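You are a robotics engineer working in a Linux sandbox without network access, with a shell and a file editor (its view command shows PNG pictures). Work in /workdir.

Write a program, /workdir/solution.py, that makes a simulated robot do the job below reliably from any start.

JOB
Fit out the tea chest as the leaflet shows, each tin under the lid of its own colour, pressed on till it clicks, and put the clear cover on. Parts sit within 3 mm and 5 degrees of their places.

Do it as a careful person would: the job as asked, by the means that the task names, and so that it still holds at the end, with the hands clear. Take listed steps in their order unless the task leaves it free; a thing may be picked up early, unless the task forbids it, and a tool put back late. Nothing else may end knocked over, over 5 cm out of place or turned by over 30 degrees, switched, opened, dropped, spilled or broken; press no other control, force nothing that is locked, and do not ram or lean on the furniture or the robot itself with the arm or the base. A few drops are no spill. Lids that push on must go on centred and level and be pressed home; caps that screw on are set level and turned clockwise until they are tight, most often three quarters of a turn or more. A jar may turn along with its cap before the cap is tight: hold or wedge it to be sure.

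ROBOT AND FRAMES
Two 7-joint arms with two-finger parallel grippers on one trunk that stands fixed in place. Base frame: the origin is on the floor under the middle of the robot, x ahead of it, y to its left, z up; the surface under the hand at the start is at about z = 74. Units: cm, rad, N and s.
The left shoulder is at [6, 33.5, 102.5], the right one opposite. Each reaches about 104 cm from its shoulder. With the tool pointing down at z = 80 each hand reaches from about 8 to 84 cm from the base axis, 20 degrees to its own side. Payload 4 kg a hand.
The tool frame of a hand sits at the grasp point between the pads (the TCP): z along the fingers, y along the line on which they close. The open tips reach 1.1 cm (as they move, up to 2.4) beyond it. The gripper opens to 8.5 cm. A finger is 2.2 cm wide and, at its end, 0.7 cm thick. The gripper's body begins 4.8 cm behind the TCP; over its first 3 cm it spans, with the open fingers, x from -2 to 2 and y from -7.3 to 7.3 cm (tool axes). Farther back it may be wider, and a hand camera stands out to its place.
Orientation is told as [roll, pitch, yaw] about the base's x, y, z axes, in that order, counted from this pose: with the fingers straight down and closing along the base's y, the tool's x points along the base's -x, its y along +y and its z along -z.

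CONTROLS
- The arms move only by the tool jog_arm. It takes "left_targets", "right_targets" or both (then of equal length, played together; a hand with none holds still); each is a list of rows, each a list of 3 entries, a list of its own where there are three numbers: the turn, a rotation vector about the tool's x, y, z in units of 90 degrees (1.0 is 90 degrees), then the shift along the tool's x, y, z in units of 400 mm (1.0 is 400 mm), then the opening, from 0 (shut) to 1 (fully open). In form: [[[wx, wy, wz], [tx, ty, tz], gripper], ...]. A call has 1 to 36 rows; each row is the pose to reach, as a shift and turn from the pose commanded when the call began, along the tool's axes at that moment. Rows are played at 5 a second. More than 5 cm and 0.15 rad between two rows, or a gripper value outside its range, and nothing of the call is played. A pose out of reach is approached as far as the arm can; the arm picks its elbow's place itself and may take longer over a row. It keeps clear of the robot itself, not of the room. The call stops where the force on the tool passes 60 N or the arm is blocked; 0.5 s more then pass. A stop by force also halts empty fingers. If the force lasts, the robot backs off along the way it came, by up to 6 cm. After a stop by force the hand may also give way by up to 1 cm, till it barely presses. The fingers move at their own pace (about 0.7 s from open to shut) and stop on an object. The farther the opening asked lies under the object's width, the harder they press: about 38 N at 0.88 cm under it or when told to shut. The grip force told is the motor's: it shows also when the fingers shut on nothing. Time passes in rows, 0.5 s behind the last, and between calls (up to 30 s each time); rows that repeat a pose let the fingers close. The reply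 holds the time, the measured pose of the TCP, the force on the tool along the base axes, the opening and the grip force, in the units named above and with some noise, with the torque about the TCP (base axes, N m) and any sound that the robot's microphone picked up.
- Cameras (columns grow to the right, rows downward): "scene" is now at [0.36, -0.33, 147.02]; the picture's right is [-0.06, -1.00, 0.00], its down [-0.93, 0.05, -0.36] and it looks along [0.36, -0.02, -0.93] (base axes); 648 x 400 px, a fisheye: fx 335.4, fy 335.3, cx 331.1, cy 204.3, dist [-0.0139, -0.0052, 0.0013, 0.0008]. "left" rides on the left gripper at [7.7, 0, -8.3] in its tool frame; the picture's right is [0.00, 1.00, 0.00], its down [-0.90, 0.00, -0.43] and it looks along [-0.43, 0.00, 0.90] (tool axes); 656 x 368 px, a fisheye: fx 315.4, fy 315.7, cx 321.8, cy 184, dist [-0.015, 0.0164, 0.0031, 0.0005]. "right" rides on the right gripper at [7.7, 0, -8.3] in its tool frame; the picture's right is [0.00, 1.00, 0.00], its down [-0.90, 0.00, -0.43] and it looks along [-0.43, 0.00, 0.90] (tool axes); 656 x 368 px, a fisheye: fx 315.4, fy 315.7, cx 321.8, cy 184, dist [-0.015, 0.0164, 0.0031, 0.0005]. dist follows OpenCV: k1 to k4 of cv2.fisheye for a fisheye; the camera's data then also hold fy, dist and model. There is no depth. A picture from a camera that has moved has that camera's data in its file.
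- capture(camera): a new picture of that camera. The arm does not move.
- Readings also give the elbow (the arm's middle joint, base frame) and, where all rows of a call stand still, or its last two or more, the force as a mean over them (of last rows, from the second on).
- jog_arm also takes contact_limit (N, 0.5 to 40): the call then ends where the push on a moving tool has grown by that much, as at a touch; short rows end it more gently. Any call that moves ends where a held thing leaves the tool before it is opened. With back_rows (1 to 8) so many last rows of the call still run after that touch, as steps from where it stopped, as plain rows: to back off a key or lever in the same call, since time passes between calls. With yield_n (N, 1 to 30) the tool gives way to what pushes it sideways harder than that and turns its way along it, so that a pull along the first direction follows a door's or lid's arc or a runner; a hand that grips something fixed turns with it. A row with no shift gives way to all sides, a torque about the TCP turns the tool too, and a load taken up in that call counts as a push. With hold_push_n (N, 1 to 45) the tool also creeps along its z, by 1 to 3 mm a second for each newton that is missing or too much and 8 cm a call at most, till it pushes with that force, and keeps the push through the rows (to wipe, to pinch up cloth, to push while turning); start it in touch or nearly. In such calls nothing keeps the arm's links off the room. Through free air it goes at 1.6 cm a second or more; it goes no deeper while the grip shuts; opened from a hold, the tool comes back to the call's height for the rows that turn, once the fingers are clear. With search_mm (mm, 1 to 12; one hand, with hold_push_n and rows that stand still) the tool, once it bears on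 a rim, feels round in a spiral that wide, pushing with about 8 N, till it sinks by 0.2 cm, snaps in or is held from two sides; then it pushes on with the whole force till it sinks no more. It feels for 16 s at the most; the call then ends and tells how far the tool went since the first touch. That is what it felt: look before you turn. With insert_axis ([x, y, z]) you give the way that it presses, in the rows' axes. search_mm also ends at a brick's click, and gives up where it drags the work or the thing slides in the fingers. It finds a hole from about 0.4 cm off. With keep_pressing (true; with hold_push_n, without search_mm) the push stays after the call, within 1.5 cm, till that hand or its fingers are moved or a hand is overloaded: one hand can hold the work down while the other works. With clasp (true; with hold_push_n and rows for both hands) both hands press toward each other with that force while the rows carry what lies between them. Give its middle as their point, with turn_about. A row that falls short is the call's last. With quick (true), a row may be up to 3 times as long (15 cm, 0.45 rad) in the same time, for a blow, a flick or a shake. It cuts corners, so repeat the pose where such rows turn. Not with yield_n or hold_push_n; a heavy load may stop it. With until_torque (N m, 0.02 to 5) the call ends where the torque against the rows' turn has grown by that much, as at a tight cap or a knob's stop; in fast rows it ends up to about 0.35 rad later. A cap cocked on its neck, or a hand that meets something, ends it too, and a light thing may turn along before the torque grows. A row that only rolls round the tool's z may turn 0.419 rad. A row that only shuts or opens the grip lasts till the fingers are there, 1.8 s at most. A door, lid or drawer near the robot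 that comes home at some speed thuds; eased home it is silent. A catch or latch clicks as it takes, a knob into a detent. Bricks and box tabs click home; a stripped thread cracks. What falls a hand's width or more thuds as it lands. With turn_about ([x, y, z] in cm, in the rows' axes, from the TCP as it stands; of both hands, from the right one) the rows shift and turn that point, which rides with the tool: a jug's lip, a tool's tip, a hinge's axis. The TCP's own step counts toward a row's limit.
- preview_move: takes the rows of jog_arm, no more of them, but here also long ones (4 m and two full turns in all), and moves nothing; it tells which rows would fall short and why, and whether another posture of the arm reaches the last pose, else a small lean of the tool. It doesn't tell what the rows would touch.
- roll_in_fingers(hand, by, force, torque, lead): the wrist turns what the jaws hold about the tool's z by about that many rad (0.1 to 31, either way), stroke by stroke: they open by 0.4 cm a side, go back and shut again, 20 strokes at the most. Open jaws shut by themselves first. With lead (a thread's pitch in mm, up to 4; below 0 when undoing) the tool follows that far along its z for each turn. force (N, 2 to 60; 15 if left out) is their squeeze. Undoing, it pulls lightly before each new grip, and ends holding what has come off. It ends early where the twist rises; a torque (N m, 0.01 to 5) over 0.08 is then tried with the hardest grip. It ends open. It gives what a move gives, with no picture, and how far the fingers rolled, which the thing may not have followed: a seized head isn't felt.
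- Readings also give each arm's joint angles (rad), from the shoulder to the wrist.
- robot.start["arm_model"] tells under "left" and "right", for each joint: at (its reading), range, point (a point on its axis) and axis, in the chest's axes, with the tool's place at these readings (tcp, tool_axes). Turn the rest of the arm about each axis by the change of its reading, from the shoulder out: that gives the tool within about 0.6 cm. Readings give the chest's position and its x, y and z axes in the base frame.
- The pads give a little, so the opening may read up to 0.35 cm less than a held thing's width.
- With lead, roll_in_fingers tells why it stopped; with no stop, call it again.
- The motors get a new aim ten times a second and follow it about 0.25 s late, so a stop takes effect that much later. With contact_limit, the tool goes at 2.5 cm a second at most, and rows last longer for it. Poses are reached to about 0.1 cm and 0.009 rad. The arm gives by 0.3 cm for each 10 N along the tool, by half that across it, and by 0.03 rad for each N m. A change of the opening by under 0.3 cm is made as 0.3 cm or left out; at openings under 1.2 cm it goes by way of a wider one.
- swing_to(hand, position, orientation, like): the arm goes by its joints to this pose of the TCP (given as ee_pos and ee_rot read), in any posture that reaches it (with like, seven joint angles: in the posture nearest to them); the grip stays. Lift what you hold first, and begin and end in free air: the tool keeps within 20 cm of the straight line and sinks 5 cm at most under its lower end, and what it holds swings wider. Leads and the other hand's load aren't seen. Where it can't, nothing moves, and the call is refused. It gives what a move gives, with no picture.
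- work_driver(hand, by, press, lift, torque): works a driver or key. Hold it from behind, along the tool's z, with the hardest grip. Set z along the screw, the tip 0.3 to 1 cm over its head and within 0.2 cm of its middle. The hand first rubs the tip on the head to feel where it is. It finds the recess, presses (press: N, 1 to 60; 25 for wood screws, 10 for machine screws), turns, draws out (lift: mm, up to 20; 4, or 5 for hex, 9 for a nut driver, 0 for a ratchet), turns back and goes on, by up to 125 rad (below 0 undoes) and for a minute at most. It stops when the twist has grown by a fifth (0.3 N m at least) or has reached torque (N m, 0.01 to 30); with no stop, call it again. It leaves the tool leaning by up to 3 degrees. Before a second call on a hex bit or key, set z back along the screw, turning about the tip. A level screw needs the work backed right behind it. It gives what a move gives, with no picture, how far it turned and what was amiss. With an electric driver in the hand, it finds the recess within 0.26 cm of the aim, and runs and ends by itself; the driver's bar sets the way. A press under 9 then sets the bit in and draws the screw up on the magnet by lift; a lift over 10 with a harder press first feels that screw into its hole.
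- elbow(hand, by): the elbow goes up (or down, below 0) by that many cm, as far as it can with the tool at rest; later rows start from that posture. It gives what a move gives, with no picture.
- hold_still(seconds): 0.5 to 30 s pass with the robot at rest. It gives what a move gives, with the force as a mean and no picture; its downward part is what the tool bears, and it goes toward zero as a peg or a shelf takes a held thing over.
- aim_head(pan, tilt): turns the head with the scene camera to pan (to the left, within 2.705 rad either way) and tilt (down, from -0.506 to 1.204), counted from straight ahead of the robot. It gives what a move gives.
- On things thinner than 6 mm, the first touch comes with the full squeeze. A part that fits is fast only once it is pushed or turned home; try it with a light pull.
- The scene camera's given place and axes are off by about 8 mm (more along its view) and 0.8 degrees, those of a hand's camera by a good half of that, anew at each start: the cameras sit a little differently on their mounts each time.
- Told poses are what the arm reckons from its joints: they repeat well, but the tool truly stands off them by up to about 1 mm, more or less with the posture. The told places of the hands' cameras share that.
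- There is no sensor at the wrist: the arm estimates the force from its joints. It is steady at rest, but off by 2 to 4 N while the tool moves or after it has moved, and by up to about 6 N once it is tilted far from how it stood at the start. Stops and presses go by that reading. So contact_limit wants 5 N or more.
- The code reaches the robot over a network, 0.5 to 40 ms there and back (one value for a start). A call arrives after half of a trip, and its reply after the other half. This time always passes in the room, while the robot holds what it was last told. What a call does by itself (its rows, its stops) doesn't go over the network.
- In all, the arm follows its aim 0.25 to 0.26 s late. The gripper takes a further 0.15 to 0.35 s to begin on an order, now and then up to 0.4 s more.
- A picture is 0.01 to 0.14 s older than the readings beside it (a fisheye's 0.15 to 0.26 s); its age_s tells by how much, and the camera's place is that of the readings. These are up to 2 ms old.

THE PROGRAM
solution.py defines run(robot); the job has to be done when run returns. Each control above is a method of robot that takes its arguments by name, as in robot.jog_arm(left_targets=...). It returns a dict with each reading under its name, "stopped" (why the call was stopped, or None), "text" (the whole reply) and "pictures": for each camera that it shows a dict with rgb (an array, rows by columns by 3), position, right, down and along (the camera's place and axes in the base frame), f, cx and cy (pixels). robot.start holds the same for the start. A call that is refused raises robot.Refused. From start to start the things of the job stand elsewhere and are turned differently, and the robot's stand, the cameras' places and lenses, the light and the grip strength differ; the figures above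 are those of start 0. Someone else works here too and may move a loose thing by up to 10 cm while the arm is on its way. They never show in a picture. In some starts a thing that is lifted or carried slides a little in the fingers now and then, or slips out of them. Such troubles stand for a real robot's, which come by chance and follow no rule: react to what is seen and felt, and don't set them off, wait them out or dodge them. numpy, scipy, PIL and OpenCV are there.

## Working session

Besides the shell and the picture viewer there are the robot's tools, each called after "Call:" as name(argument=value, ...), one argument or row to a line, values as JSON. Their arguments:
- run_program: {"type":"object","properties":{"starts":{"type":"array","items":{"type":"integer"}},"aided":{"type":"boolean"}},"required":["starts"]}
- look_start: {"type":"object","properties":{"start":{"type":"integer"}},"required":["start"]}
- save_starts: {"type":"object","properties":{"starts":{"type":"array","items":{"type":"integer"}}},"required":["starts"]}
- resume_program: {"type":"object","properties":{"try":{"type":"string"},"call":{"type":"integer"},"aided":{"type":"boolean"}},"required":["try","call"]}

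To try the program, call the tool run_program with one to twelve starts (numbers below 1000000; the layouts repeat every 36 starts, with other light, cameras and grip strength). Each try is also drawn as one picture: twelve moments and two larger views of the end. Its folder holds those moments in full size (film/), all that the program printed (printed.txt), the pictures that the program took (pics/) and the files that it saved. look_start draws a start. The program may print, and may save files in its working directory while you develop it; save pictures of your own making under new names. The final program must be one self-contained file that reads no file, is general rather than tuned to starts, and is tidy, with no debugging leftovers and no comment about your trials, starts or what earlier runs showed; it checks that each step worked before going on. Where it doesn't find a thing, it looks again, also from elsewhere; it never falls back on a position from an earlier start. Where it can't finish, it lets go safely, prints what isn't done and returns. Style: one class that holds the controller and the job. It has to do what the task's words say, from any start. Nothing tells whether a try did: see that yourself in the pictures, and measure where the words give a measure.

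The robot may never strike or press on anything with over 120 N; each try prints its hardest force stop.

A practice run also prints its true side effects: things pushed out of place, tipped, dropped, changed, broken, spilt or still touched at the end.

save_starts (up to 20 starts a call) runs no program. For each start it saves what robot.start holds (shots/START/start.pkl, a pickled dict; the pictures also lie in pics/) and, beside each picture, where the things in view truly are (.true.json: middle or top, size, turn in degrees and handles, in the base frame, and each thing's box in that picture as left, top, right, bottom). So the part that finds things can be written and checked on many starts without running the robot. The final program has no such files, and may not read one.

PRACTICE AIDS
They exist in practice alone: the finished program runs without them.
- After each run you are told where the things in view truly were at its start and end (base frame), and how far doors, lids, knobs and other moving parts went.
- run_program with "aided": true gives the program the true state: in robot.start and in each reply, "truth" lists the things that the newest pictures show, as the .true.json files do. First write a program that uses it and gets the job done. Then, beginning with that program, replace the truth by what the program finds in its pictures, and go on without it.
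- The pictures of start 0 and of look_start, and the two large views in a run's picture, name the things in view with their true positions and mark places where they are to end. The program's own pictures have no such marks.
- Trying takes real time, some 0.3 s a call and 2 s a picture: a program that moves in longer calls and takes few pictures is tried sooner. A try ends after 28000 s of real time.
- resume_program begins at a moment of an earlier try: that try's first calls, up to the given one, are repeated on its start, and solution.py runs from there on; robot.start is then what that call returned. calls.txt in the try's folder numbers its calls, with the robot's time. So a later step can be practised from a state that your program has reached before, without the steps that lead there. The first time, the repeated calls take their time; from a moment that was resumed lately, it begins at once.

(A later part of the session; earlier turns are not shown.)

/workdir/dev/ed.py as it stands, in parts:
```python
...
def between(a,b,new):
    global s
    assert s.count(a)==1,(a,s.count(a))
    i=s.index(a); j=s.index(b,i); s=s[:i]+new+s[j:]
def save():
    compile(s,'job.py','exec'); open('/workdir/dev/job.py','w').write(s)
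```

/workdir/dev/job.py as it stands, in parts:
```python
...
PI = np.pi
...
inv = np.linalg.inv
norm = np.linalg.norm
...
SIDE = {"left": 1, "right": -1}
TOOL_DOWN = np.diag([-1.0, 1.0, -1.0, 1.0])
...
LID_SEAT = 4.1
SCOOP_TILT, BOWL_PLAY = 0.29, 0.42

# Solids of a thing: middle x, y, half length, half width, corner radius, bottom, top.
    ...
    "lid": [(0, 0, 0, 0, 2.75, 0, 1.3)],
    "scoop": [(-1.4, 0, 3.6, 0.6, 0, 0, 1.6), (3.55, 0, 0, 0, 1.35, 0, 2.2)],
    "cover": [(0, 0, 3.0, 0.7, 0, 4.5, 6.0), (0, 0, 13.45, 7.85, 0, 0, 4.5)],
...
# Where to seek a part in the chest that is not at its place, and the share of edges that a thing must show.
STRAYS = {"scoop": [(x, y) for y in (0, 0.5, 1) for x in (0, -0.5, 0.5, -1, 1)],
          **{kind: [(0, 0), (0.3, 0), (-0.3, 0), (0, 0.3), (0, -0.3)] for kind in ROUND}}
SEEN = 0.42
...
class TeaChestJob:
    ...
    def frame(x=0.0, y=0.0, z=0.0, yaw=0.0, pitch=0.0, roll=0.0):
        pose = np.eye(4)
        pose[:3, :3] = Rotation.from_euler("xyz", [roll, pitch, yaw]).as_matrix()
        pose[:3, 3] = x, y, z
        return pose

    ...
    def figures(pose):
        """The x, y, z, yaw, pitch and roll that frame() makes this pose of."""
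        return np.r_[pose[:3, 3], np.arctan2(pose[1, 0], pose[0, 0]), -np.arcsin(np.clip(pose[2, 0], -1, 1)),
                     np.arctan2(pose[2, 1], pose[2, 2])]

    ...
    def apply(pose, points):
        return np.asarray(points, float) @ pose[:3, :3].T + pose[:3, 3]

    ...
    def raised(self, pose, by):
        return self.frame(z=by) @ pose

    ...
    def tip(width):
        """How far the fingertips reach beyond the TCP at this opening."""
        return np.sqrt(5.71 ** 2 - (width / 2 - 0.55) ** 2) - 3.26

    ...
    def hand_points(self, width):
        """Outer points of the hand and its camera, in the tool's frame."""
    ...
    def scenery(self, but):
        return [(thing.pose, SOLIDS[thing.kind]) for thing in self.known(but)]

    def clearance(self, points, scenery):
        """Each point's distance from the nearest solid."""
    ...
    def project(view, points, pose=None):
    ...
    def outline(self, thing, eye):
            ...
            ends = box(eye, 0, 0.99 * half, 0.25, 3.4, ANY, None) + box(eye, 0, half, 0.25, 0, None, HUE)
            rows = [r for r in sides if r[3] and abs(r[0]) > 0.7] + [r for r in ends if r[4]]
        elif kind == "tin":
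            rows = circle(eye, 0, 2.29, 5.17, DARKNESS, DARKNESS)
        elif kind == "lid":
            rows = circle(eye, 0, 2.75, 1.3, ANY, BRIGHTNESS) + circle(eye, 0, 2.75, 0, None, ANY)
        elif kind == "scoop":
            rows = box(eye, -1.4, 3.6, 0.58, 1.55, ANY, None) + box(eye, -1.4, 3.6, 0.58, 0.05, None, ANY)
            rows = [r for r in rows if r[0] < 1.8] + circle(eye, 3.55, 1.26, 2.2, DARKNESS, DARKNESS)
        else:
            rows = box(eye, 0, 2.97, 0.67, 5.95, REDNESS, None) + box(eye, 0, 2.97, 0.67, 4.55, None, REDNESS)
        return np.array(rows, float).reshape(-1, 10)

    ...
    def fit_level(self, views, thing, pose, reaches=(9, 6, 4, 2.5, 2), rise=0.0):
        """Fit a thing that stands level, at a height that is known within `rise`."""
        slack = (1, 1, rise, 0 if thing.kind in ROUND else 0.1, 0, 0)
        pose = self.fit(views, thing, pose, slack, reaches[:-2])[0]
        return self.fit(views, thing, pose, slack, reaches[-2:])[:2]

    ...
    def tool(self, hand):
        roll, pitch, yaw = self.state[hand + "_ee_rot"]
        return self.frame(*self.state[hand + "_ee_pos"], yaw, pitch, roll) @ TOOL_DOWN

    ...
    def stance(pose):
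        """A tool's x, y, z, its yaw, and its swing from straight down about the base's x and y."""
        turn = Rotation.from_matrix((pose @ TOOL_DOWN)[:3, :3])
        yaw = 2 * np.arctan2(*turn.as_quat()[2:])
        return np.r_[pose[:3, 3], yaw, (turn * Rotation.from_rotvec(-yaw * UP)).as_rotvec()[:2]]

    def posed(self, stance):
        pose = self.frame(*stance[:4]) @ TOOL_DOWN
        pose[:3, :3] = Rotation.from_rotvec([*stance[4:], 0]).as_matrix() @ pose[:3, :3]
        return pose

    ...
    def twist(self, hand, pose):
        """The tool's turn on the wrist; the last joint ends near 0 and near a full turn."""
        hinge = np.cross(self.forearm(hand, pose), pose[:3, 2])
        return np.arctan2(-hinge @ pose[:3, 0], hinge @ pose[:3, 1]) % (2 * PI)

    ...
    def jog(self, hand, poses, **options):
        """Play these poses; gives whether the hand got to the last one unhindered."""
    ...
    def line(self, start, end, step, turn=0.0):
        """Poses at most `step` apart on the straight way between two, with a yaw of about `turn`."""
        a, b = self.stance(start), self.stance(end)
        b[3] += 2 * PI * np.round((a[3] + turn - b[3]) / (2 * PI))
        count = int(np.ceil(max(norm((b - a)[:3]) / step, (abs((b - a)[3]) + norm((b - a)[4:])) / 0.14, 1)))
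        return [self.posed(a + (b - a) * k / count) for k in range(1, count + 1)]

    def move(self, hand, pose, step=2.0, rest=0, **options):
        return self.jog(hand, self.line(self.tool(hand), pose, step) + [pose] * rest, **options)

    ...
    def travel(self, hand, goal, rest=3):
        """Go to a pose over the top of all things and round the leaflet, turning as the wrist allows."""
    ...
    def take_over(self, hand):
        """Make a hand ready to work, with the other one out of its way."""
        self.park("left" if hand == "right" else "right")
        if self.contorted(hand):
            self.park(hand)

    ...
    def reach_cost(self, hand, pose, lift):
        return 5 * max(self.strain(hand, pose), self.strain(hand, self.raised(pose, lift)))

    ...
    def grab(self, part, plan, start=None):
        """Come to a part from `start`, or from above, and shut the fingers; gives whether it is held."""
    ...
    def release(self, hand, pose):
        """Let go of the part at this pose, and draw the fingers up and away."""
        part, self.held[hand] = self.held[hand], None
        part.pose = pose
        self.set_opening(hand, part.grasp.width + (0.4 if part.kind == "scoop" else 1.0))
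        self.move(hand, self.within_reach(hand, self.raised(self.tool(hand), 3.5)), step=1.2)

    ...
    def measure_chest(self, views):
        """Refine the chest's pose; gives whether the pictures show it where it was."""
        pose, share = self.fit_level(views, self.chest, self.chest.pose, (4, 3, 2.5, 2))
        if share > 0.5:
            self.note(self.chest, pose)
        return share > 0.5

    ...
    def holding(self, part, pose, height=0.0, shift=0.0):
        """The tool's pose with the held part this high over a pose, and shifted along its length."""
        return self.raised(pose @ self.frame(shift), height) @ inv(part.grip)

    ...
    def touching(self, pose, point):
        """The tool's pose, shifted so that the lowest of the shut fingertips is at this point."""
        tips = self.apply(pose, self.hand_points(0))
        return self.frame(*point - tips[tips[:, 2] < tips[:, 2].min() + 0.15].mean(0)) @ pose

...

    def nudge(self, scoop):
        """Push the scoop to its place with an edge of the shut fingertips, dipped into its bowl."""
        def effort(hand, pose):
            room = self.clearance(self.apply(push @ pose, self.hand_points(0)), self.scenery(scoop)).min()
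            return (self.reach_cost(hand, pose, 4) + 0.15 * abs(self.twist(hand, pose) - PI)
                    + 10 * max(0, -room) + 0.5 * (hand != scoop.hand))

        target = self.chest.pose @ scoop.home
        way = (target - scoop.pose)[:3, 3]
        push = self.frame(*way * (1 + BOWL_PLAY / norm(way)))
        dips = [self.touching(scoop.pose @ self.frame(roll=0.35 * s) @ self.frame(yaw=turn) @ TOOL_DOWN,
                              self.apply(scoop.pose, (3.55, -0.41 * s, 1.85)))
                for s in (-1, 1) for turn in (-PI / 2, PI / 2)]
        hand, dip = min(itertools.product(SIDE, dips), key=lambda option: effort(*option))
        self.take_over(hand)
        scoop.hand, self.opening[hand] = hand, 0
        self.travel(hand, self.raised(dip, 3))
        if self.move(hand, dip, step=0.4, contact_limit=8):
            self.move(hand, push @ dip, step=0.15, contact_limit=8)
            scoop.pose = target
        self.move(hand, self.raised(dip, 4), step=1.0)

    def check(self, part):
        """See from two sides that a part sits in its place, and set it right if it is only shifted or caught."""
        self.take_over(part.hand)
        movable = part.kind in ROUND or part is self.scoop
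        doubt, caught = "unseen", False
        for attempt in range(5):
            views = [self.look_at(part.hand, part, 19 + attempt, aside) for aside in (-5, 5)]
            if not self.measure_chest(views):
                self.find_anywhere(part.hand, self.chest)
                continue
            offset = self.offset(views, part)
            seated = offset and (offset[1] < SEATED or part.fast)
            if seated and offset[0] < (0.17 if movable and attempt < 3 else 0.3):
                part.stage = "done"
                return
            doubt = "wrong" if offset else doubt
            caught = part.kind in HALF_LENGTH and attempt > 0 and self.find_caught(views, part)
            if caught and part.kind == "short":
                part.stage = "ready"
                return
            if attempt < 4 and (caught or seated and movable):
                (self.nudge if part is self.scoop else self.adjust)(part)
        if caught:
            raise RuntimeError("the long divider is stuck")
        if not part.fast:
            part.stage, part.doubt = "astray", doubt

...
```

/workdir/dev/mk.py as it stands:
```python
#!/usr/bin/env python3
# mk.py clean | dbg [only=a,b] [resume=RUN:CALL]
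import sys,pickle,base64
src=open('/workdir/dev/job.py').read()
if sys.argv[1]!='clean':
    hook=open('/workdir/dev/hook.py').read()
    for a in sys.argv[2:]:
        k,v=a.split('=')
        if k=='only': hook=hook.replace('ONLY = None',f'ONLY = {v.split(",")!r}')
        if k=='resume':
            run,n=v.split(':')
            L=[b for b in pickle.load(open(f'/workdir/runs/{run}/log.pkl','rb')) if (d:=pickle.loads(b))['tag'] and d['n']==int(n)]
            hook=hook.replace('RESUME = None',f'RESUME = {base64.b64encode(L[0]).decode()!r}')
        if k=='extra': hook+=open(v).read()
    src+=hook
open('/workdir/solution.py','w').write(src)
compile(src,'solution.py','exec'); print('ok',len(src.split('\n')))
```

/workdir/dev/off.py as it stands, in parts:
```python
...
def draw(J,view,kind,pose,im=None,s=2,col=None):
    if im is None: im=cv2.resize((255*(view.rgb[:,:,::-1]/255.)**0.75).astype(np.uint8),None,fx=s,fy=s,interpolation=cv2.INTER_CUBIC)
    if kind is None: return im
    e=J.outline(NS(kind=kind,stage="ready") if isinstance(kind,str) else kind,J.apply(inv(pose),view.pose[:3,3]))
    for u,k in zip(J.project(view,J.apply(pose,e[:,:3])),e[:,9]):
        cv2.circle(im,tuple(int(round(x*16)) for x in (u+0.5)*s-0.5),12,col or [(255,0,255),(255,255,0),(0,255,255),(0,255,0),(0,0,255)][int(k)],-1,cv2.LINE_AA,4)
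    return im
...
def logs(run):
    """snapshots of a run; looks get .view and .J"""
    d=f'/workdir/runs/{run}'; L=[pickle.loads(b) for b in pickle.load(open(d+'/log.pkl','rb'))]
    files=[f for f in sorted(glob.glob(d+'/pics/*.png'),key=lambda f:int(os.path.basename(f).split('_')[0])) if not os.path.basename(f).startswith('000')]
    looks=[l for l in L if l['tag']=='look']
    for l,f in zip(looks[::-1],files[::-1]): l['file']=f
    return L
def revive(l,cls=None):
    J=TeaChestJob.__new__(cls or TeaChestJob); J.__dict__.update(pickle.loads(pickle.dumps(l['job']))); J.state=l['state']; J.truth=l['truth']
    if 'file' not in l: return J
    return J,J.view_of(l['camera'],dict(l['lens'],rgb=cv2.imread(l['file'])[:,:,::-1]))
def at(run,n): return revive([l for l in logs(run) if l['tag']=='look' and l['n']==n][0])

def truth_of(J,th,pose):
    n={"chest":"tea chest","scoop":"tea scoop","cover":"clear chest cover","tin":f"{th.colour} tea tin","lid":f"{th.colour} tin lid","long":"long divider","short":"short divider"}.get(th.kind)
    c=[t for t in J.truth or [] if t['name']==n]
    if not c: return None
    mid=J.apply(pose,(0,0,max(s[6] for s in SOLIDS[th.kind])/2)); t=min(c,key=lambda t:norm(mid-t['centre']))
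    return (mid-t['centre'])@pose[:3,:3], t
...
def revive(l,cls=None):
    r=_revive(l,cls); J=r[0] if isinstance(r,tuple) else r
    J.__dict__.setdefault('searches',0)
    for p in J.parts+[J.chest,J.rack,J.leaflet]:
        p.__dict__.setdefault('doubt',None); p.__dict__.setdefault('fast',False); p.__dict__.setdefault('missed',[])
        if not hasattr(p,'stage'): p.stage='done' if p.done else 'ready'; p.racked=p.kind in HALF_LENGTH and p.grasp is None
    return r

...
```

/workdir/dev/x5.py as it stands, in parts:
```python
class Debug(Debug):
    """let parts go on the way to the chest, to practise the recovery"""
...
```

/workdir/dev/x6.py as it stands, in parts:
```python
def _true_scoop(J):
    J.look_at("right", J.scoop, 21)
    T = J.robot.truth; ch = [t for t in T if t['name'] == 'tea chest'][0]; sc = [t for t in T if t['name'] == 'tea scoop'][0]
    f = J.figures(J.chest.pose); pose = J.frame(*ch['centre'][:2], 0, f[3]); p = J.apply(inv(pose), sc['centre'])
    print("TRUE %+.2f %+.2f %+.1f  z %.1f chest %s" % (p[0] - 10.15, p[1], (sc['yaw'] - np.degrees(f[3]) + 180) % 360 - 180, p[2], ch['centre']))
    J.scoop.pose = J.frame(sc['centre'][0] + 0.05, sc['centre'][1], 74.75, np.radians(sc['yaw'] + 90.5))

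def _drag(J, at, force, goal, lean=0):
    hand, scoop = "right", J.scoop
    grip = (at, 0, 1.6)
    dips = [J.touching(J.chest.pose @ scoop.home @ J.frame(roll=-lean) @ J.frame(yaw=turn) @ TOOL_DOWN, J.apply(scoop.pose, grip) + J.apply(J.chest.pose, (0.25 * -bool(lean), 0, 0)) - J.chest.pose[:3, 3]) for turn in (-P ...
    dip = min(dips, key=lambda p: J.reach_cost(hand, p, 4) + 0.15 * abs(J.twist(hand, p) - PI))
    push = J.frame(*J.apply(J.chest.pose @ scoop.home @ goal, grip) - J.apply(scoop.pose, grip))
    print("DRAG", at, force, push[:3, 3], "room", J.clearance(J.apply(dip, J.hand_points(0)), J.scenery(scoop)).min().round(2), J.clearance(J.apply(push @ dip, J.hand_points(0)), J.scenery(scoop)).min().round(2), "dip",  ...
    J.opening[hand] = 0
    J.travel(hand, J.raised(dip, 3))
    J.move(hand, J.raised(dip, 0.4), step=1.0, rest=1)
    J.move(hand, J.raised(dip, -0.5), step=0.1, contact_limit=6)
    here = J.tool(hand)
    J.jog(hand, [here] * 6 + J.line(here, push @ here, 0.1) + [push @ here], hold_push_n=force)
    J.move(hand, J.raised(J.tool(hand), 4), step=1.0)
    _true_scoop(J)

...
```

```bash
cd /workdir/dev; grep -h "press>move.*contact_limit" ../runs/041_start67/log.txt | cut -c1-170; python3 - <<'E'
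from off import *
ims=[]
for n in (343,349,355,357):
    J,v=at('041_start67',n)
    t=[t for t in J.truth if t['name']=='tea scoop'][0]; print(n,t)
    u=J.project(v,np.array(t['centre'],float)).astype(int)
    im=draw(J,v,None,None,s=4); x,y=np.clip(u*4-(330,250),0,(656*4-660,368*4-500)); ims.append(im[y:y+500,x:x+660])
cv2.imwrite('/tmp/a.png',np.vstack([np.hstack(ims[:2]),np.hstack(ims[2:])]))
E
```

```text
  [234] t444 press>move 35 {'contact_limit': 38} R [56.84  2.89 82.72] [0.002, 0.005, -2.394] F[0.2, 0.1, 1.7] w0.0 g32.9  !! heard: snap | stopped in row 22 (right hand)
  [254] t480 press>move 35 {'contact_limit': 38} R [56.71 -3.5  82.7 ] [-0.002, -0.005, -2.393] F[-2.2, -1.2, 2.4] w0.0 g33.4  !! heard: snap | stopped in row 20 (right h
  [274] t512 press>move 35 {'contact_limit': 38} R [ 56.34 -10.03  82.69] [0.002, 0.002, -2.393] F[-1.5, -0.7, 1.9] w0.0 g33.2  !! heard: snap | stopped in row 20 (right 
  [295] t552 press>move 35 {'contact_limit': 38} L [50.33  3.16 82.62] [-0.002, 0.0, 2.316] F[-1.4, 1.1, 4.9] w0.0 g33.0  !! heard: snap | stopped in row 19 (left hand): 
  [316] t589 press>move 35 {'contact_limit': 38} R [50.01 -3.34 82.68] [0.009, 0.014, -2.382] F[0.5, -0.6, 1.6] w0.0 g32.7  !! heard: snap | stopped in row 19 (right hand
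  [336] t621 press>move 35 {'contact_limit': 38} R [49.84 -9.88 82.68] [0.003, -0.005, -2.384] F[-0.9, -1.1, 1.1] w0.0 g33.1  !! heard: snap | stopped in row 18 (right ha
343 {'name': 'tea scoop', 'centre': [65.8, -7.2, 75.1], 'size': [2.9, 10.0, 2.2], 'yaw': 1.0, 'tilt': 0, 'foot_top_z': [74.0, 76.2]}
349 {'name': 'tea scoop', 'centre': [53.3, -15.9, 83.2], 'size': [2.9, 10.0, 2.2], 'yaw': -92.0, 'tilt': 17, 'foot_top_z': [80.7, 85.7]}
355 {'name': 'tea scoop', 'centre': [52.7, -15.7, 75.8], 'size': [2.9, 10.0, 2.2], 'yaw': -94.0, 'tilt': 0, 'foot_top_z': [74.7, 76.9]}
357 {'name': 'tea scoop', 'centre': [52.7, -15.7, 75.8], 'size': [2.9, 10.0, 2.2], 'yaw': -94.0, 'tilt': 0, 'foot_top_z': [74.7, 76.9]}
```

View /tmp/a.png

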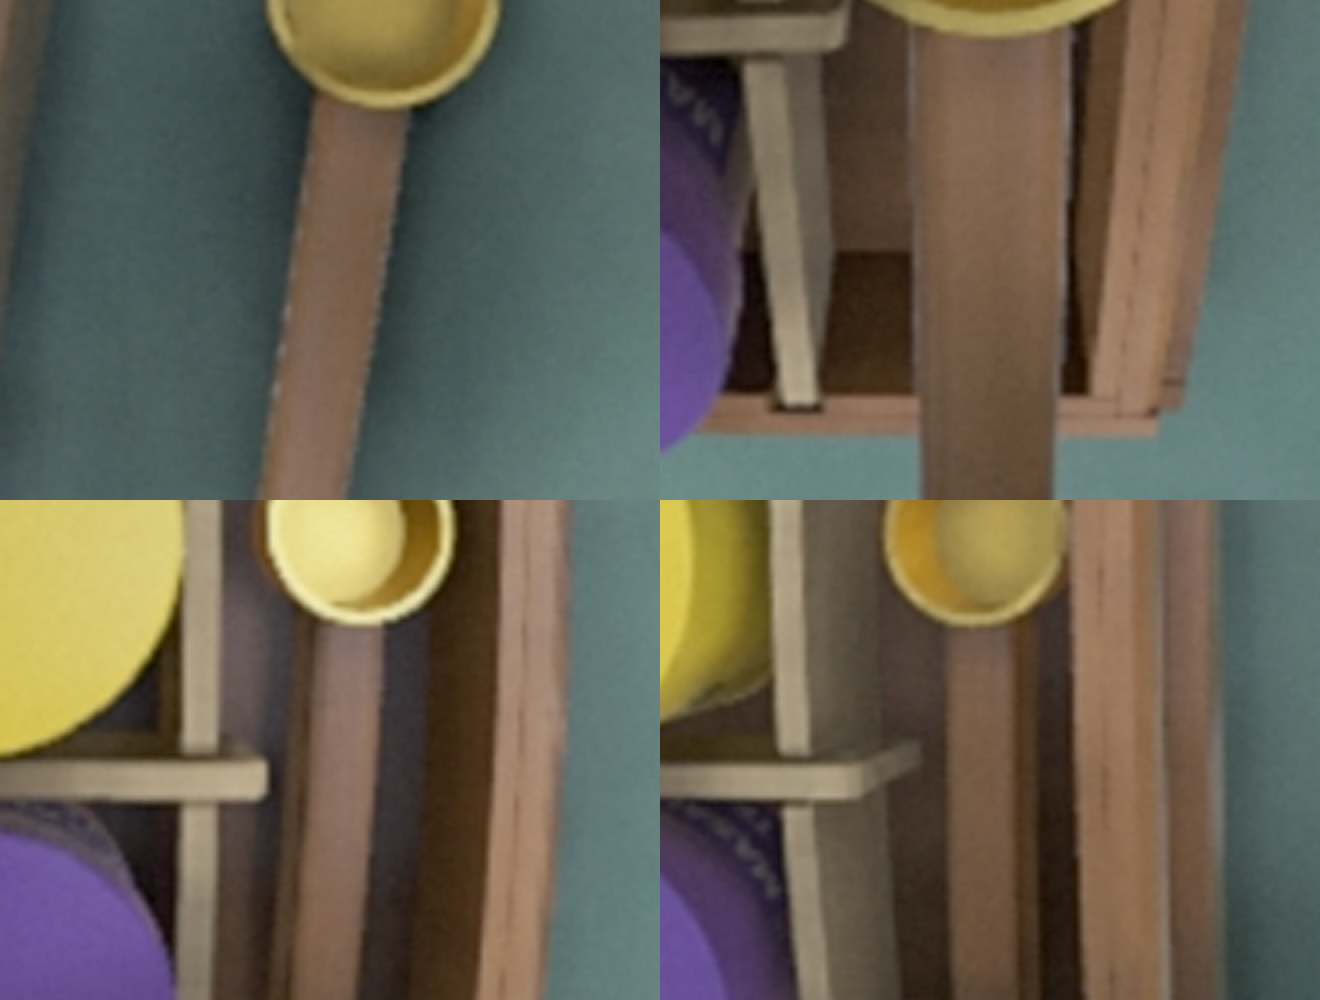

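```bash
cd /workdir/dev; python3 - <<'E'
s=open('x6.py').read()
s=s[:s.index('def _drag')]+'''
def _push(J, goal):
    scoop = J.scoop; home = scoop.home
    target = J.chest.pose @ home @ goal
    way = J.apply(target, (3.55, 0, 0)) - J.apply(scoop.pose, (3.55, 0, 0))
    print("PUSH", way)
    scoop.home = inv(J.chest.pose) @ J.frame(*way) @ scoop.pose
    J.nudge(scoop); scoop.home = home
    _true_scoop(J)

def _pinch(J, goal, bite=0.3):
    scoop, hand = J.scoop, "right"
    target = J.chest.pose @ scoop.home @ goal
    poses = [J.frame(3.55, 0, 2.2 - bite + J.tip(2.9), turn) @ TOOL_DOWN for turn in (-PI / 2, PI / 2)]
    pose = min(poses, key=lambda p: J.reach_cost(hand, scoop.pose @ p, 4) + 0.15 * abs(J.twist(hand, scoop.pose @ p) - PI))
    grasp = SimpleNamespace(pose=pose, width=2.8, upright=True, direct=False)
    plan = SimpleNamespace(hand=hand, pick=scoop.pose @ pose, grasp=grasp, opening=3.5)
    print("PINCH room", [J.clearance(J.apply(p @ pose, J.hand_points(3.5)), J.scenery(scoop)).min().round(2) for p in (scoop.pose, target)])
    if J.grab(scoop, plan):
        J.jog(hand, [J.holding(scoop, J.posed(J.stance(p)) @ TOOL_DOWN) if 0 else p for p in J.line(J.tool(hand), J.holding(scoop, target, 0.05), 0.1)] + [J.holding(scoop, target, 0.05)] * 2)
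        J.release(hand, target)
    _true_scoop(J)

def _run(self):
    _true_scoop(self)
    _push(self, self.frame(-0.9))
    _pinch(self, self.frame(-0.7))
    _push(self, self.frame())
    _push(self, self.frame(-0.9, 0.8))
    _pinch(self, self.frame(-0.7, 0.3, 0, 0.15))
    _pinch(self, self.frame(-0.7))
    _push(self, self.frame())
Debug.run = _run
'''
open('x7.py','w').write(s)
E
cd ..; python3 dev/mk.py dbg resume=041_start67:393 extra=/workdir/dev/x7.py
```

```text
ok 2050
```

Call:
resume_program(
  try="041_start67",
  call=393,
  aided=true,
)

```text
start 67: the program ran to its end; ended at 771 s after 37 calls; force stops 0; side effects: none; picture: runs/045_start67/film.png
truly, at the start (base frame, cm): tea chest middle [53.2, -5.8, 76.1], turned -92.0 degrees; short divider middle [68.4, 22.9, 77.5], turned -72.0 degrees; short divider middle [71.2, 23.8, 77.5], turned -72.0 degrees; short divider middle [74.1, 24.8, 77.5], turned -72.0 degrees; long divider middle [76.9, 25.7, 77.5], turned -72.0 degrees; red tea tin middle [68.3, 4.5, 76.6], turned -101.0 degrees; green tea tin middle [38.7, -1.4, 76.6], turned 85.0 degrees; yellow tea tin middle [41.1, 28.0, 76.6], turned -64.0 degrees; blue tea tin middle [52.5, 35.5, 76.6], turned 91.0 degrees; white tea tin middle [47.4, 15.7, 76.6], turned -101.0 degrees; purple tea tin middle [57.6, 20.8, 76.6], turned 86.0 degrees; tea scoop middle [65.8, -7.2, 75.1], turned 1.0 degrees; clear chest cover middle [81.3, -45.4, 77.0], turned 14.0 degrees; red tin lid middle [57.4, -56.4, 74.6], turned 33.0 degrees; green tin lid middle [61.0, -47.6, 74.6], turned -15.0 degrees; yellow tin lid middle [68.1, -20.9, 74.6], turned -81.0 degrees
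truly, at the end (base frame, cm): tea chest middle [53.2, -5.8, 76.1], turned -92.0 degrees; short divider middle [53.4, -0.2, 76.4], turned 178.0 degrees; short divider middle [53.1, -6.8, 76.4], turned 178.0 degrees; short divider middle [52.8, -13.2, 76.4], turned 178.0 degrees; long divider middle [53.1, -4.0, 76.4], turned -93.0 degrees; red tea tin middle [56.9, 2.9, 77.3], turned -101.0 degrees; green tea tin middle [56.6, -3.5, 77.3], turned 73.0 degrees; blue tea tin middle [50.3, 3.1, 77.3], turned 47.0 degrees; white tea tin middle [50.1, -3.3, 77.3], turned -111.0 degrees; purple tea tin middle [49.8, -9.9, 77.3], turned 57.0 degrees; tea scoop middle [52.9, -15.7, 75.8], turned -101.0 degrees; clear chest cover middle [81.3, -45.4, 77.0], turned 14.0 degrees; red tin lid middle [56.9, 2.9, 79.6], turned 91.0 degrees; green tin lid middle [56.6, -3.5, 79.6], turned 27.0 degrees; yellow tin lid middle [56.3, -10.1, 79.6], turned -65.0 degrees; blue tin lid middle [50.3, 3.1, 79.6], turned 156.0 degrees
64(-0.29), np.float64(0.16)]
TRUE -0.25 +0.05 -9.0  z 75.8 chest [53.2, -5.8, 76.1]
PINCH room [np.float64(-0.29), np.float64(0.34)]
TRUE -0.25 +0.05 -9.0  z 75.8 chest [53.2, -5.8, 76.1]
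PUSH [-0.05  0.32  0.  ]
TRUE -0.25 +0.05 -9.0  z 75.8 chest [53.2, -5.8, 76.1]
calls 430 cpu 1 robot time 770.9
```

```bash
cd /workdir; grep -v -E "look|travel" runs/045_start67/log.txt | cut -c1-200 
```

```text
TRUE -0.25 +0.05 -9.0  z 75.8 chest [53.2, -5.8, 76.1]
PUSH [-0.95  0.35  0.  ]
  [397] t723 nudge>move 8 {'contact_limit': 8} R [ 56.49 -16.07  80.25] [-0.002, -0.351, -1.751] F[0.5, 0.8, 0.1] w0.0 g34.5  !! stopped in row 8 (right hand): touch
  [398] t725 nudge>move 4  R [ 56.44 -16.2   83.28] [0.0, -0.351, -1.759] F[0.5, 0.5, -2.9] w0.0 g34.6
TRUE -0.25 +0.05 -9.0  z 75.8 chest [53.2, -5.8, 76.1]
PINCH room [np.float64(-0.29), np.float64(0.34)]
  [402] t730 grab>move 3 {'contact_limit': 10} R [ 56.5  -16.33  80.48] [0.01, 0.003, -1.756] F[-1.8, -0.3, -1.0] w3.44 g0.1  !! stopped in row 3 (right hand): touch
  [403] t731 grab>move 1  R [ 56.42 -16.33  80.36] [-0.009, 0.0, -1.747] F[-0.4, -0.3, -1.9] w3.44 g0.1
   MISSED scoop call 403
TRUE -0.25 +0.05 -9.0  z 75.8 chest [53.2, -5.8, 76.1]
PUSH [-0.05  0.32  0.  ]
  [407] t738 nudge>move 8 {'contact_limit': 8} R [ 56.49 -16.12  80.25] [0.0, -0.353, -1.754] F[-0.2, 0.1, -0.4] w0.0 g34.2  !! stopped in row 8 (right hand): touch
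  [408] t739 nudge>move 4  R [ 56.48 -16.15  83.27] [0.002, -0.351, -1.754] F[0.2, 0.6, -2.4] w0.0 g34.2
TRUE -0.25 +0.05 -9.0  z 75.8 chest [53.2, -5.8, 76.1]
PUSH [-0.92  1.15  0.  ]
  [412] t746 nudge>move 8 {'contact_limit': 8} R [ 56.46 -16.16  80.27] [-0.004, -0.356, -1.751] F[-0.3, 0.4, -1.0] w0.0 g33.8  !! stopped in row 8 (right hand): touch
  [413] t748 nudge>move 3  R [ 56.46 -16.13  83.31] [0.007, -0.352, -1.754] F[-0.1, 0.5, -2.8] w0.0 g34.8
TRUE -0.25 +0.05 -9.0  z 75.8 chest [53.2, -5.8, 76.1]
PINCH room [np.float64(-0.29), np.float64(0.16)]
  [417] t753 grab>move 4 {'contact_limit': 10} R [ 56.6  -16.31  80.57] [0.002, 0.0, -1.754] F[-2.0, -0.2, 0.5] w3.49 g0.1  !! stopped in row 4 (right hand): touch
  [418] t754 grab>move 1  R [ 56.42 -16.39  80.58] [0.0, 0.0, -1.753] F[1.7, 0.3, 2.2] w3.53 g1.6
   MISSED scoop call 418
TRUE -0.25 +0.05 -9.0  z 75.8 chest [53.2, -5.8, 76.1]
PINCH room [np.float64(-0.29), np.float64(0.34)]
  [422] t759 grab>move 3 {'contact_limit': 10} R [ 56.46 -16.31  80.04] [-0.002, 0.0, -1.754] F[-1.2, -1.1, 0.0] w3.53 g0.0  !! stopped in row 3 (right hand): touch
  [423] t760 grab>move 1  R [ 56.45 -16.31  80.46] [-0.003, 0.002, -1.754] F[-0.5, -1.0, -1.0] w3.53 g0.1
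   MISSED scoop call 423
TRUE -0.25 +0.05 -9.0  z 75.8 chest [53.2, -5.8, 76.1]
PUSH [-0.05  0.32  0.  ]
  [427] t767 nudge>move 8 {'contact_limit': 8} R [ 56.5  -16.12  80.25] [0.002, -0.352, -1.758] F[0.2, 0.5, -0.5] w0.0 g33.6  !! stopped in row 8 (right hand): touch
  [428] t768 nudge>move 4  R [ 56.43 -16.21  83.2 ] [0.002, -0.351, -1.747] F[0.9, 0.4, -2.6] w0.0 g33.6
TRUE -0.25 +0.05 -9.0  z 75.8 chest [53.2, -5.8, 76.1]
calls 430 cpu 1 robot time 770.9
```

```bash
cd /workdir/dev; cp job.py job_v14.py; python3 - <<'E'
import sys; sys.path.insert(0,'/workdir/dev'); import ed; from ed import *
rep("""            room = self.clearance(self.apply(push @ pose, self.hand_points(0)), self.scenery(scoop)).min()
""","""            fingers = np.array([self.apply(end, self.hand_points(0)) for end in (pose, push @ pose)])
            room = self.clearance(fingers, self.scenery(scoop)).min()
""")
rep("10 * max(0, -room) + 0.5 * (hand != scoop.hand))","10 * max(0, 0.3 - room) + 0.5 * (hand != scoop.hand))")
rep("""        dips = [self.touching(scoop.pose @ self.frame(roll=0.35 * s) @ self.frame(yaw=turn) @ TOOL_DOWN,
""","""        dips = [self.touching(self.chest.pose @ self.frame(yaw=PI / 2) @ self.frame(roll=0.35 * s) @ self.frame(yaw=turn) @ TOOL_DOWN,
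""")
save()
s=open('x7.py').read()
s=s.replace("J.tip(2.9), turn)","J.tip(2.9), turn - J.figures(inv(J.chest.pose @ scoop.home) @ scoop.pose)[3])")
open('x7.py','w').write(s)
E
cd ..; python3 dev/mk.py dbg resume=041_start67:393 extra=/workdir/dev/x7.py
```

```text
ok 2051
```

Call:
resume_program(
  try="041_start67",
  call=393,
  aided=true,
)

```text
start 67: the program ran to its end; ended at 805 s after 48 calls; force stops 0; side effects: none; picture: runs/046_start67/film.png
truly, at the start (base frame, cm): tea chest middle [53.2, -5.8, 76.1], turned -92.0 degrees; short divider middle [68.4, 22.9, 77.5], turned -72.0 degrees; short divider middle [71.2, 23.8, 77.5], turned -72.0 degrees; short divider middle [74.1, 24.8, 77.5], turned -72.0 degrees; long divider middle [76.9, 25.7, 77.5], turned -72.0 degrees; red tea tin middle [68.3, 4.5, 76.6], turned -101.0 degrees; green tea tin middle [38.7, -1.4, 76.6], turned 85.0 degrees; yellow tea tin middle [41.1, 28.0, 76.6], turned -64.0 degrees; blue tea tin middle [52.5, 35.5, 76.6], turned 91.0 degrees; white tea tin middle [47.4, 15.7, 76.6], turned -101.0 degrees; purple tea tin middle [57.6, 20.8, 76.6], turned 86.0 degrees; tea scoop middle [65.8, -7.2, 75.1], turned 1.0 degrees; clear chest cover middle [81.3, -45.4, 77.0], turned 14.0 degrees; red tin lid middle [57.4, -56.4, 74.6], turned 33.0 degrees; green tin lid middle [61.0, -47.6, 74.6], turned -15.0 degrees; yellow tin lid middle [68.1, -20.9, 74.6], turned -81.0 degrees
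truly, at the end (base frame, cm): tea chest middle [53.2, -5.8, 76.1], turned -92.0 degrees; short divider middle [53.4, -0.2, 76.4], turned 178.0 degrees; short divider middle [53.1, -6.8, 76.4], turned 178.0 degrees; short divider middle [52.8, -13.2, 76.4], turned 178.0 degrees; long divider middle [53.1, -4.0, 76.4], turned -93.0 degrees; red tea tin middle [56.9, 2.9, 77.3], turned -101.0 degrees; green tea tin middle [56.6, -3.5, 77.3], turned 73.0 degrees; yellow tea tin middle [56.3, -10.1, 77.3], turned -87.0 degrees; blue tea tin middle [50.3, 3.1, 77.3], turned 47.0 degrees; white tea tin middle [50.1, -3.3, 77.3], turned -111.0 degrees; purple tea tin middle [49.8, -9.9, 77.3], turned 57.0 degrees; tea scoop middle [52.7, -16.0, 75.8], turned -93.0 degrees; clear chest cover middle [81.3, -45.4, 77.0], turned 14.0 degrees; red tin lid middle [56.9, 2.9, 79.6], turned 91.0 degrees; green tin lid middle [56.6, -3.5, 79.6], turned 27.0 degrees; yellow tin lid middle [56.3, -10.1, 79.6], turned -65.0 degrees
oat64(-0.27), np.float64(0.14)]
TRUE +0.06 -0.14 -1.0  z 75.8 chest [53.2, -5.8, 76.1]
PINCH room [np.float64(-0.27), np.float64(0.33)]
TRUE +0.06 -0.14 -1.0  z 75.8 chest [53.2, -5.8, 76.1]
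PUSH [0.1  0.13 0.  ]
TRUE +0.06 -0.14 -1.0  z 75.8 chest [53.2, -5.8, 76.1]
calls 441 cpu 1 robot time 805.2
```

```bash
cd /workdir; grep -v -E "look|travel" runs/046_start67/log.txt | cut -c1-200 
```

```text
TRUE -0.25 +0.05 -9.0  z 75.8 chest [53.2, -5.8, 76.1]
PUSH [-0.95  0.35  0.  ]
  [398] t728 nudge>move 8 {'contact_limit': 8} R [ 56.4  -16.47  79.18] [-0.002, -0.349, 1.536] F[-1.8, -2.9, -0.3] w0.0 g34.6
  [399] t731 nudge>move 10 {'contact_limit': 8} R [ 55.01 -16.13  79.31] [-0.002, -0.349, 1.536] F[-2.4, -2.0, -0.4] w0.0 g34.5
  [400] t732 nudge>move 5  R [ 56.4  -16.53  83.27] [-0.003, -0.349, 1.536] F[-2.5, -2.0, -0.9] w0.0 g34.4
TRUE -0.21 -0.85 -8.0  z 75.8 chest [53.2, -5.8, 76.1]
PINCH room [np.float64(0.3), np.float64(0.2)]
  [405] t743 grab>move 3 {'contact_limit': 10} R [ 55.59 -16.25  79.09] [0.0, -0.001, -1.607] F[0.4, -1.2, -0.9] w3.49 g0.1
  [406] t744 grab>set_opening 2  R [ 55.6  -16.25  79.09] [0.001, -0.001, -1.607] F[0.2, -0.5, -0.4] w2.83 g40.8
  [407] t746 _run>_pinch 6  R [ 55.68 -15.95  79.09] [0.002, -0.004, -1.475] F[-0.5, -1.1, -1.3] w2.83 g40.7
  [408] t747 release>set_opening 2  R [ 55.68 -15.95  79.09] [0.002, -0.004, -1.475] F[-0.7, -1.1, -1.5] w3.19 g0.0
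  [409] t748 release>move 3  R [ 55.72 -15.94  82.69] [0.003, -0.004, -1.475] F[0.3, -0.7, -1.5] w3.19 g0.0
TRUE -0.01 -0.85 +0.0  z 75.8 chest [53.2, -5.8, 76.1]
PUSH [ 0.79 -0.04  0.  ]
  [414] t760 nudge>move 8 {'contact_limit': 8} R [ 55.6  -16.22  79.22] [0.002, -0.346, 1.531] F[-1.4, -3.3, -1.1] w0.0 g30.9
  [415] t762 nudge>move 9 {'contact_limit': 8} R [ 56.83 -16.22  79.3 ] [0.002, -0.351, 1.537] F[-1.3, -2.0, -1.5] w0.0 g30.5
  [416] t763 nudge>move 5  R [ 55.59 -16.2   83.22] [-0.002, -0.351, 1.538] F[-1.4, -2.3, -0.6] w0.0 g30.7
TRUE +0.06 -0.14 -1.0  z 75.8 chest [53.2, -5.8, 76.1]
PUSH [-0.78  0.96  0.  ]
  [421] t775 nudge>move 8 {'contact_limit': 8} R [ 56.32 -15.93  80.19] [0.003, -0.354, -1.611] F[0.3, 0.3, -0.8] w0.0 g34.8  !! stopped in row 8 (right hand): touch
  [422] t776 nudge>move 4  R [ 56.25 -16.01  83.27] [0.002, -0.349, -1.604] F[0.2, -0.1, -2.1] w0.0 g34.7
TRUE +0.06 -0.14 -1.0  z 75.8 chest [53.2, -5.8, 76.1]
PINCH room [np.float64(-0.27), np.float64(0.14)]
  [426] t782 grab>move 3 {'contact_limit': 10} R [ 56.34 -16.16  80.01] [0.001, 0.0, -1.608] F[-0.5, -1.3, -1.6] w3.53 g0.0  !! stopped in row 3 (right hand): touch
  [427] t782 grab>move 1  R [ 56.25 -16.18  80.44] [0.002, 0.0, -1.61] F[-0.2, -1.5, -2.3] w3.53 g0.1
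   MISSED scoop call 427
TRUE +0.06 -0.14 -1.0  z 75.8 chest [53.2, -5.8, 76.1]
PINCH room [np.float64(-0.27), np.float64(0.33)]
  [431] t788 grab>move 3 {'contact_limit': 10} R [ 56.3  -16.21  80.  ] [0.002, 0.0, -1.606] F[0.7, -0.3, -1.1] w3.57 g0.1  !! stopped in row 3 (right hand): touch
  [432] t789 grab>move 1  R [ 56.28 -16.1   80.46] [0.0, 0.0, -1.606] F[-0.7, -0.5, -2.6] w3.57 g0.1
   MISSED scoop call 432
TRUE +0.06 -0.14 -1.0  z 75.8 chest [53.2, -5.8, 76.1]
PUSH [0.1  0.13 0.  ]
  [437] t800 nudge>move 8 {'contact_limit': 8} R [ 56.31 -16.31  79.29] [0.004, -0.348, 1.533] F[-1.3, -2.2, -0.7] w0.0 g32.8
  [438] t801 nudge>move 4 {'contact_limit': 8} R [ 56.61 -15.94  79.24] [0.004, -0.346, 1.533] F[-1.7, -2.5, -0.2] w0.0 g32.8
  [439] t803 nudge>move 5  R [ 56.27 -16.42  83.23] [-0.007, -0.353, 1.536] F[-2.2, -3.0, -1.2] w0.0 g32.6
TRUE +0.06 -0.14 -1.0  z 75.8 chest [53.2, -5.8, 76.1]
calls 441 cpu 1 robot time 805.2
```

```bash
cd /workdir/dev; grep -n "3\.55\|BOWL_PLAY\|1\.35" job.py; python3 - <<'E'
import sys; sys.path.insert(0,'/workdir/dev'); import ed; from ed import *
between("    def nudge(self, scoop):","    def check(self, part):",'''    def across_bay(self, pose):
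        """The best hand, and its pose as this one or with the tool turned half round."""
        return min(((hand, pose @ self.frame(yaw=turn)) for hand in SIDE for turn in (0, PI)),
                   key=lambda option: (self.reach_cost(*option, 4) + 0.15 * abs(self.twist(*option) - PI)
                                       + 0.5 * (option[0] != self.scoop.hand)))

    def nudge(self, scoop, goal):
        """Push the scoop's bowl to where it is in a goal pose, with an edge of the shut fingertips dipped into it."""
        home, bowl = self.chest.pose @ scoop.home, self.apply(scoop.pose, (BOWL, 0, 1.85))
        way = self.apply(goal, (BOWL, 0, 1.85)) - bowl
        lean = 0.35 if self.apply(inv(home), bowl)[1] < 0.6 else -0.35
        dip = self.touching(home @ self.frame(roll=lean) @ self.frame(yaw=PI / 2) @ TOOL_DOWN,
                            bowl - 1.2 * lean * home[:3, 1])
        hand, dip = self.across_bay(dip)
        self.take_over(hand)
        scoop.hand, self.opening[hand] = hand, 0
        if self.travel(hand, self.raised(dip, 3)) and self.move(hand, dip, step=0.4, contact_limit=8):
            self.move(hand, self.frame(*way * (1 + BOWL_PLAY / norm(way))) @ dip, step=0.15, contact_limit=8)
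        self.move(hand, self.raised(dip, 4), step=1.0)

    def straighten(self, scoop, goal):
        """Pinch the rim of the scoop's bowl, and turn the scoop into a goal pose."""
        askew = self.figures(inv(goal) @ scoop.pose)[3]
        hand, pick = self.across_bay(scoop.pose @ self.frame(BOWL, 0, 1.9 + self.tip(2.8), (PI - askew) / 2)
                                     @ TOOL_DOWN)
        grasp = SimpleNamespace(pose=inv(scoop.pose) @ pick, width=2.8)
        self.take_over(hand)
        if self.grab(scoop, SimpleNamespace(hand=hand, pick=pick, grasp=grasp, opening=3.4)):
            self.move(hand, self.holding(scoop, goal, 0.05), step=0.1, rest=2, contact_limit=10)
            self.release(hand, goal)

    def coax(self, scoop):
        """Get the scoop nearer to its place in the bay, where the fingers have no room beside its handle.

        Pushed at its bowl, it swings about a point of the handle. If that point is too far aside,
        the scoop has to go to the front first, which leaves room for a finger behind the bowl.
        """
        home = self.chest.pose @ scoop.home
        ahead, aside, _ = self.apply(inv(home) @ scoop.pose, (SWING, 0, 0)) - (SWING, 0, 0)
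        if abs(aside) < 0.3:
            self.nudge(scoop, home)
        elif ahead > -0.65:
            self.nudge(scoop, home @ self.frame(-1.0))
        else:
            self.straighten(scoop, home @ self.frame(-0.75))
        scoop.pose = home

''')
rep("(self.nudge if part is self.scoop else self.adjust)(part)","(self.coax if part is self.scoop else self.adjust)(part)")
rep("SCOOP_TILT, BOWL_PLAY = 0.29, 0.42\n","""# Along the scoop: the middle of its bowl, and the point about which it swings when pushed there.
BOWL, SWING = 3.55, -2.9
SCOOP_TILT, BOWL_PLAY = 0.29, 0.42
""")
rep("(3.55, 0, 0, 0, 1.35, 0, 2.2)","(BOWL, 0, 0, 0, 1.35, 0, 2.2)")
rep("circle(eye, 3.55, 1.26","circle(eye, BOWL, 1.26")
rep("""STRAYS = {"scoop": [(x, y) for y in (0, 0.5, 1) for x in (0, -0.5, 0.5, -1, 1)],
""","""STRAYS = {"scoop": [(x, (bowl + end) / 2, 0, (bowl - end) / (2 * BOWL))
                    for bowl in (0, 0.5, 1) for end in (0, -0.6, 0.6, 1.2) for x in (0, -0.5, 0.5, -1, 1)],
""")
save()
E
grep -n "3\.55" job.py
cat > scoopfit.py <<'E'
from off import *
import re
from multiprocessing import Pool
def one(d):
    run=os.path.basename(d); out=[]
    try: L=logs(run)
    except Exception: return out
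    looks=[l for l in L if l['tag']=='look']
    i=0
    while i<len(looks):
        l=looks[i]; sc=l['job']['scoop']; n=0
        if getattr(sc,'stage',None)=='placed' and l['who']=='look_at': n=2
        if getattr(sc,'stage',None)=='done' and l['who']=='survey' and l['job']['cover'].stage=='ready': n=4
        if not n or i+n>len(looks) or any(k['who']!=l['who'] for k in looks[i:i+n]): i+=1; continue
        vs=[revive(k)[1] for k in looks[i:i+n]]; J=revive(looks[i+n-1])[0]; i+=n
        J.measure_chest(vs); J.scoop.pose=J.chest.pose@J.scoop.home
        t0=time.time()
        fits=sorted((J.fit_level(vs,J.scoop,J.scoop.pose@J.frame(*s),(6,4,3,2),rise=0.3) for s in STRAYS['scoop']),key=lambda f:-f[1])
        pose,share=fits[0]; r=truth_of(J,J.scoop,pose)
        if not r: continue
        dy=(np.degrees(J.figures(pose)[3])-r[1]['yaw']-90+180)%360-180
        other=next((f[1] for f in fits if np.abs((inv(pose)@f[0]-np.eye(4))*(4,4,4,1)).max()>0.25),0)
        out.append((run,l['n'],n,share,other,*r[0],dy,time.time()-t0))
    return out
if __name__=='__main__':
    ds=[d for p in sys.argv[1:] for d in sorted(glob.glob(f'/workdir/runs/{p}*')) if os.path.exists(d+'/log.pkl')]
    R=[r for o in Pool(2).map(one,ds,1) for r in o]
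    for r in R:
        if r[3]<0.75 or r[3]-r[4]<0.15 or np.hypot(r[5],r[6])>0.17 or abs(r[8])>1.3: print(r[:3],np.array(r[3:]))
    a=np.array([r[3:] for r in R]); print(len(a),'mean',a.mean(0),'sd',a.std(0),'min',a.min(0),'max',a.max(0))
E
OMP_NUM_THREADS=1 timeout 560 python3 scoopfit.py 041 039 037 035
```

```text
43:SCOOP_TILT, BOWL_PLAY = 0.29, 0.42
51:    "scoop": [(-1.4, 0, 3.6, 0.6, 0, 0, 1.6), (3.55, 0, 0, 0, 1.35, 0, 2.2)],
105:    ("brass", 0.7, -1.35, -1.4, -0.3), ("dark", 0.13, 0.09, -2.5, -0.9),
373:                    (ring(0.8, 1.6, x=3.55, n=8), ["brass", "yellow"]),
375:                    (ring(2.8, 1.1, 2.0, 3.55, 6), ["table", "wood"])]
596:        x, z, radius, way = (0, 0, 2.4, -1) if part.kind == "lid" else (3.55, 2.2, 0.7, 1)
709:            rows = [r for r in rows if r[0] < 1.8] + circle(eye, 3.55, 1.26, 2.2, DARKNESS, DARKNESS)
1701:        push = self.frame(*way * (1 + BOWL_PLAY / norm(way)))
1703:                              self.apply(scoop.pose, (3.55, -0.41 * s, 1.85)))
44:BOWL, SWING = 3.55, -2.9
376:                    (ring(0.8, 1.6, x=3.55, n=8), ["brass", "yellow"]),
378:                    (ring(2.8, 1.1, 2.0, 3.55, 6), ["table", "wood"])]
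599:        x, z, radius, way = (0, 0, 2.4, -1) if part.kind == "lid" else (3.55, 2.2, 0.7, 1)
('041_start62', 380, 4) [ 0.78  0.64  0.03  0.04  0.03 -0.44  5.95]
('041_start63', 354, 2) [ 0.93  0.85 -0.    0.08  0.02  0.35  2.82]
('041_start63', 358, 4) [ 0.82  0.82  0.04  0.04 -0.03  0.81  6.68]
('041_start67', 379, 2) [0.73 0.67 0.1  0.01 0.07 0.2  3.03]
('041_start70', 366, 4) [ 0.68  0.62  0.05 -0.03 -0.03 -0.14  5.83]
('041_start71', 402, 2) [ 0.79  0.73  0.04 -0.03  0.1   0.24  2.9 ]
('039_start113', 564, 4) [ 0.77  0.74  0.03 -0.12  0.02  0.29  4.94]
('039_start115', 606, 4) [ 0.53  0.4   0.08 -0.23 -0.04  5.22  5.34]
('039_start118', 602, 2) [  0.31   0.29   1.51 -11.1   -5.41  20.44   2.88]
('039_start118', 606, 2) [  0.3    0.3    2.19 -11.09  -5.56  20.28   3.12]
('039_start118', 610, 2) [  0.32   0.31  -2.74 -11.2   -5.75  34.33   2.99]
('039_start118', 614, 2) [  0.4    0.37   4.45 -11.18  -5.14   8.92   3.06]
('039_start118', 618, 2) [  0.29   0.29   2.05 -10.9   -5.36  21.26   2.89]
('039_start118', 674, 4) [ 0.73  0.58  0.05 -0.18 -0.01  1.26  4.93]
('039_start118', 701, 4) [ 0.7   0.62  0.04 -0.16  0.02  0.96  5.41]
('037_start92', 810, 2) [ 0.83  0.75 -0.02  0.02 -0.13 -0.52  2.67]
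('037_start92', 814, 4) [ 0.74  0.67 -0.01  0.09  0.04 -0.83  4.63]
('037_start93', 575, 4) [0.58 0.48 0.07 0.06 0.02 0.05 4.49]
('037_start94', 565, 4) [ 0.87  0.75  0.07 -0.05  0.03 -0.41  4.48]
('037_start95', 628, 4) [ 0.76  0.71  0.07 -0.09  0.11  0.02  4.63]
('035_start82', 442, 4) [ 0.72  0.66  0.05 -0.02 -0.02  0.36  5.69]
('035_start83', 561, 4) [ 0.83  0.69  0.08 -0.03  0.01  0.04  5.52]
('035_start84', 570, 2) [  0.3    0.29   3.43  -6.38  -5.38 -45.27   2.8 ]
('035_start84', 574, 2) [  0.34   0.33   3.86  -5.77  -5.01 -49.87   2.87]
('035_start84', 578, 2) [  0.35   0.34   3.88  -6.42  -5.02 -49.14   2.84]
('035_start84', 582, 2) [  0.3    0.3    3.56  -6.84  -5.27 -54.22   2.8 ]
('035_start84', 586, 2) [  0.31   0.31   5.57  -4.69  -5.47 -68.16   3.07]
('035_start86', 500, 4) [0.86 0.74 0.07 0.06 0.05 0.09 5.64]
('035_start89', 629, 2) [0.75 0.68 0.17 0.12 0.16 0.95 2.9 ]
('035_start89', 633, 4) [0.92 0.73 0.15 0.07 0.05 1.1  5.53]
87 mean [ 0.82  0.64  0.38 -1.   -0.57 -1.56  3.88] sd [ 0.2   0.14  1.14  2.86  1.72 13.94  1.24] min [  0.29   0.29  -2.74 -11.2   -5.75 -68.16   2.52] max [ 1.    0.85  5.57  0.12  0.16 34.33  6.68]
```

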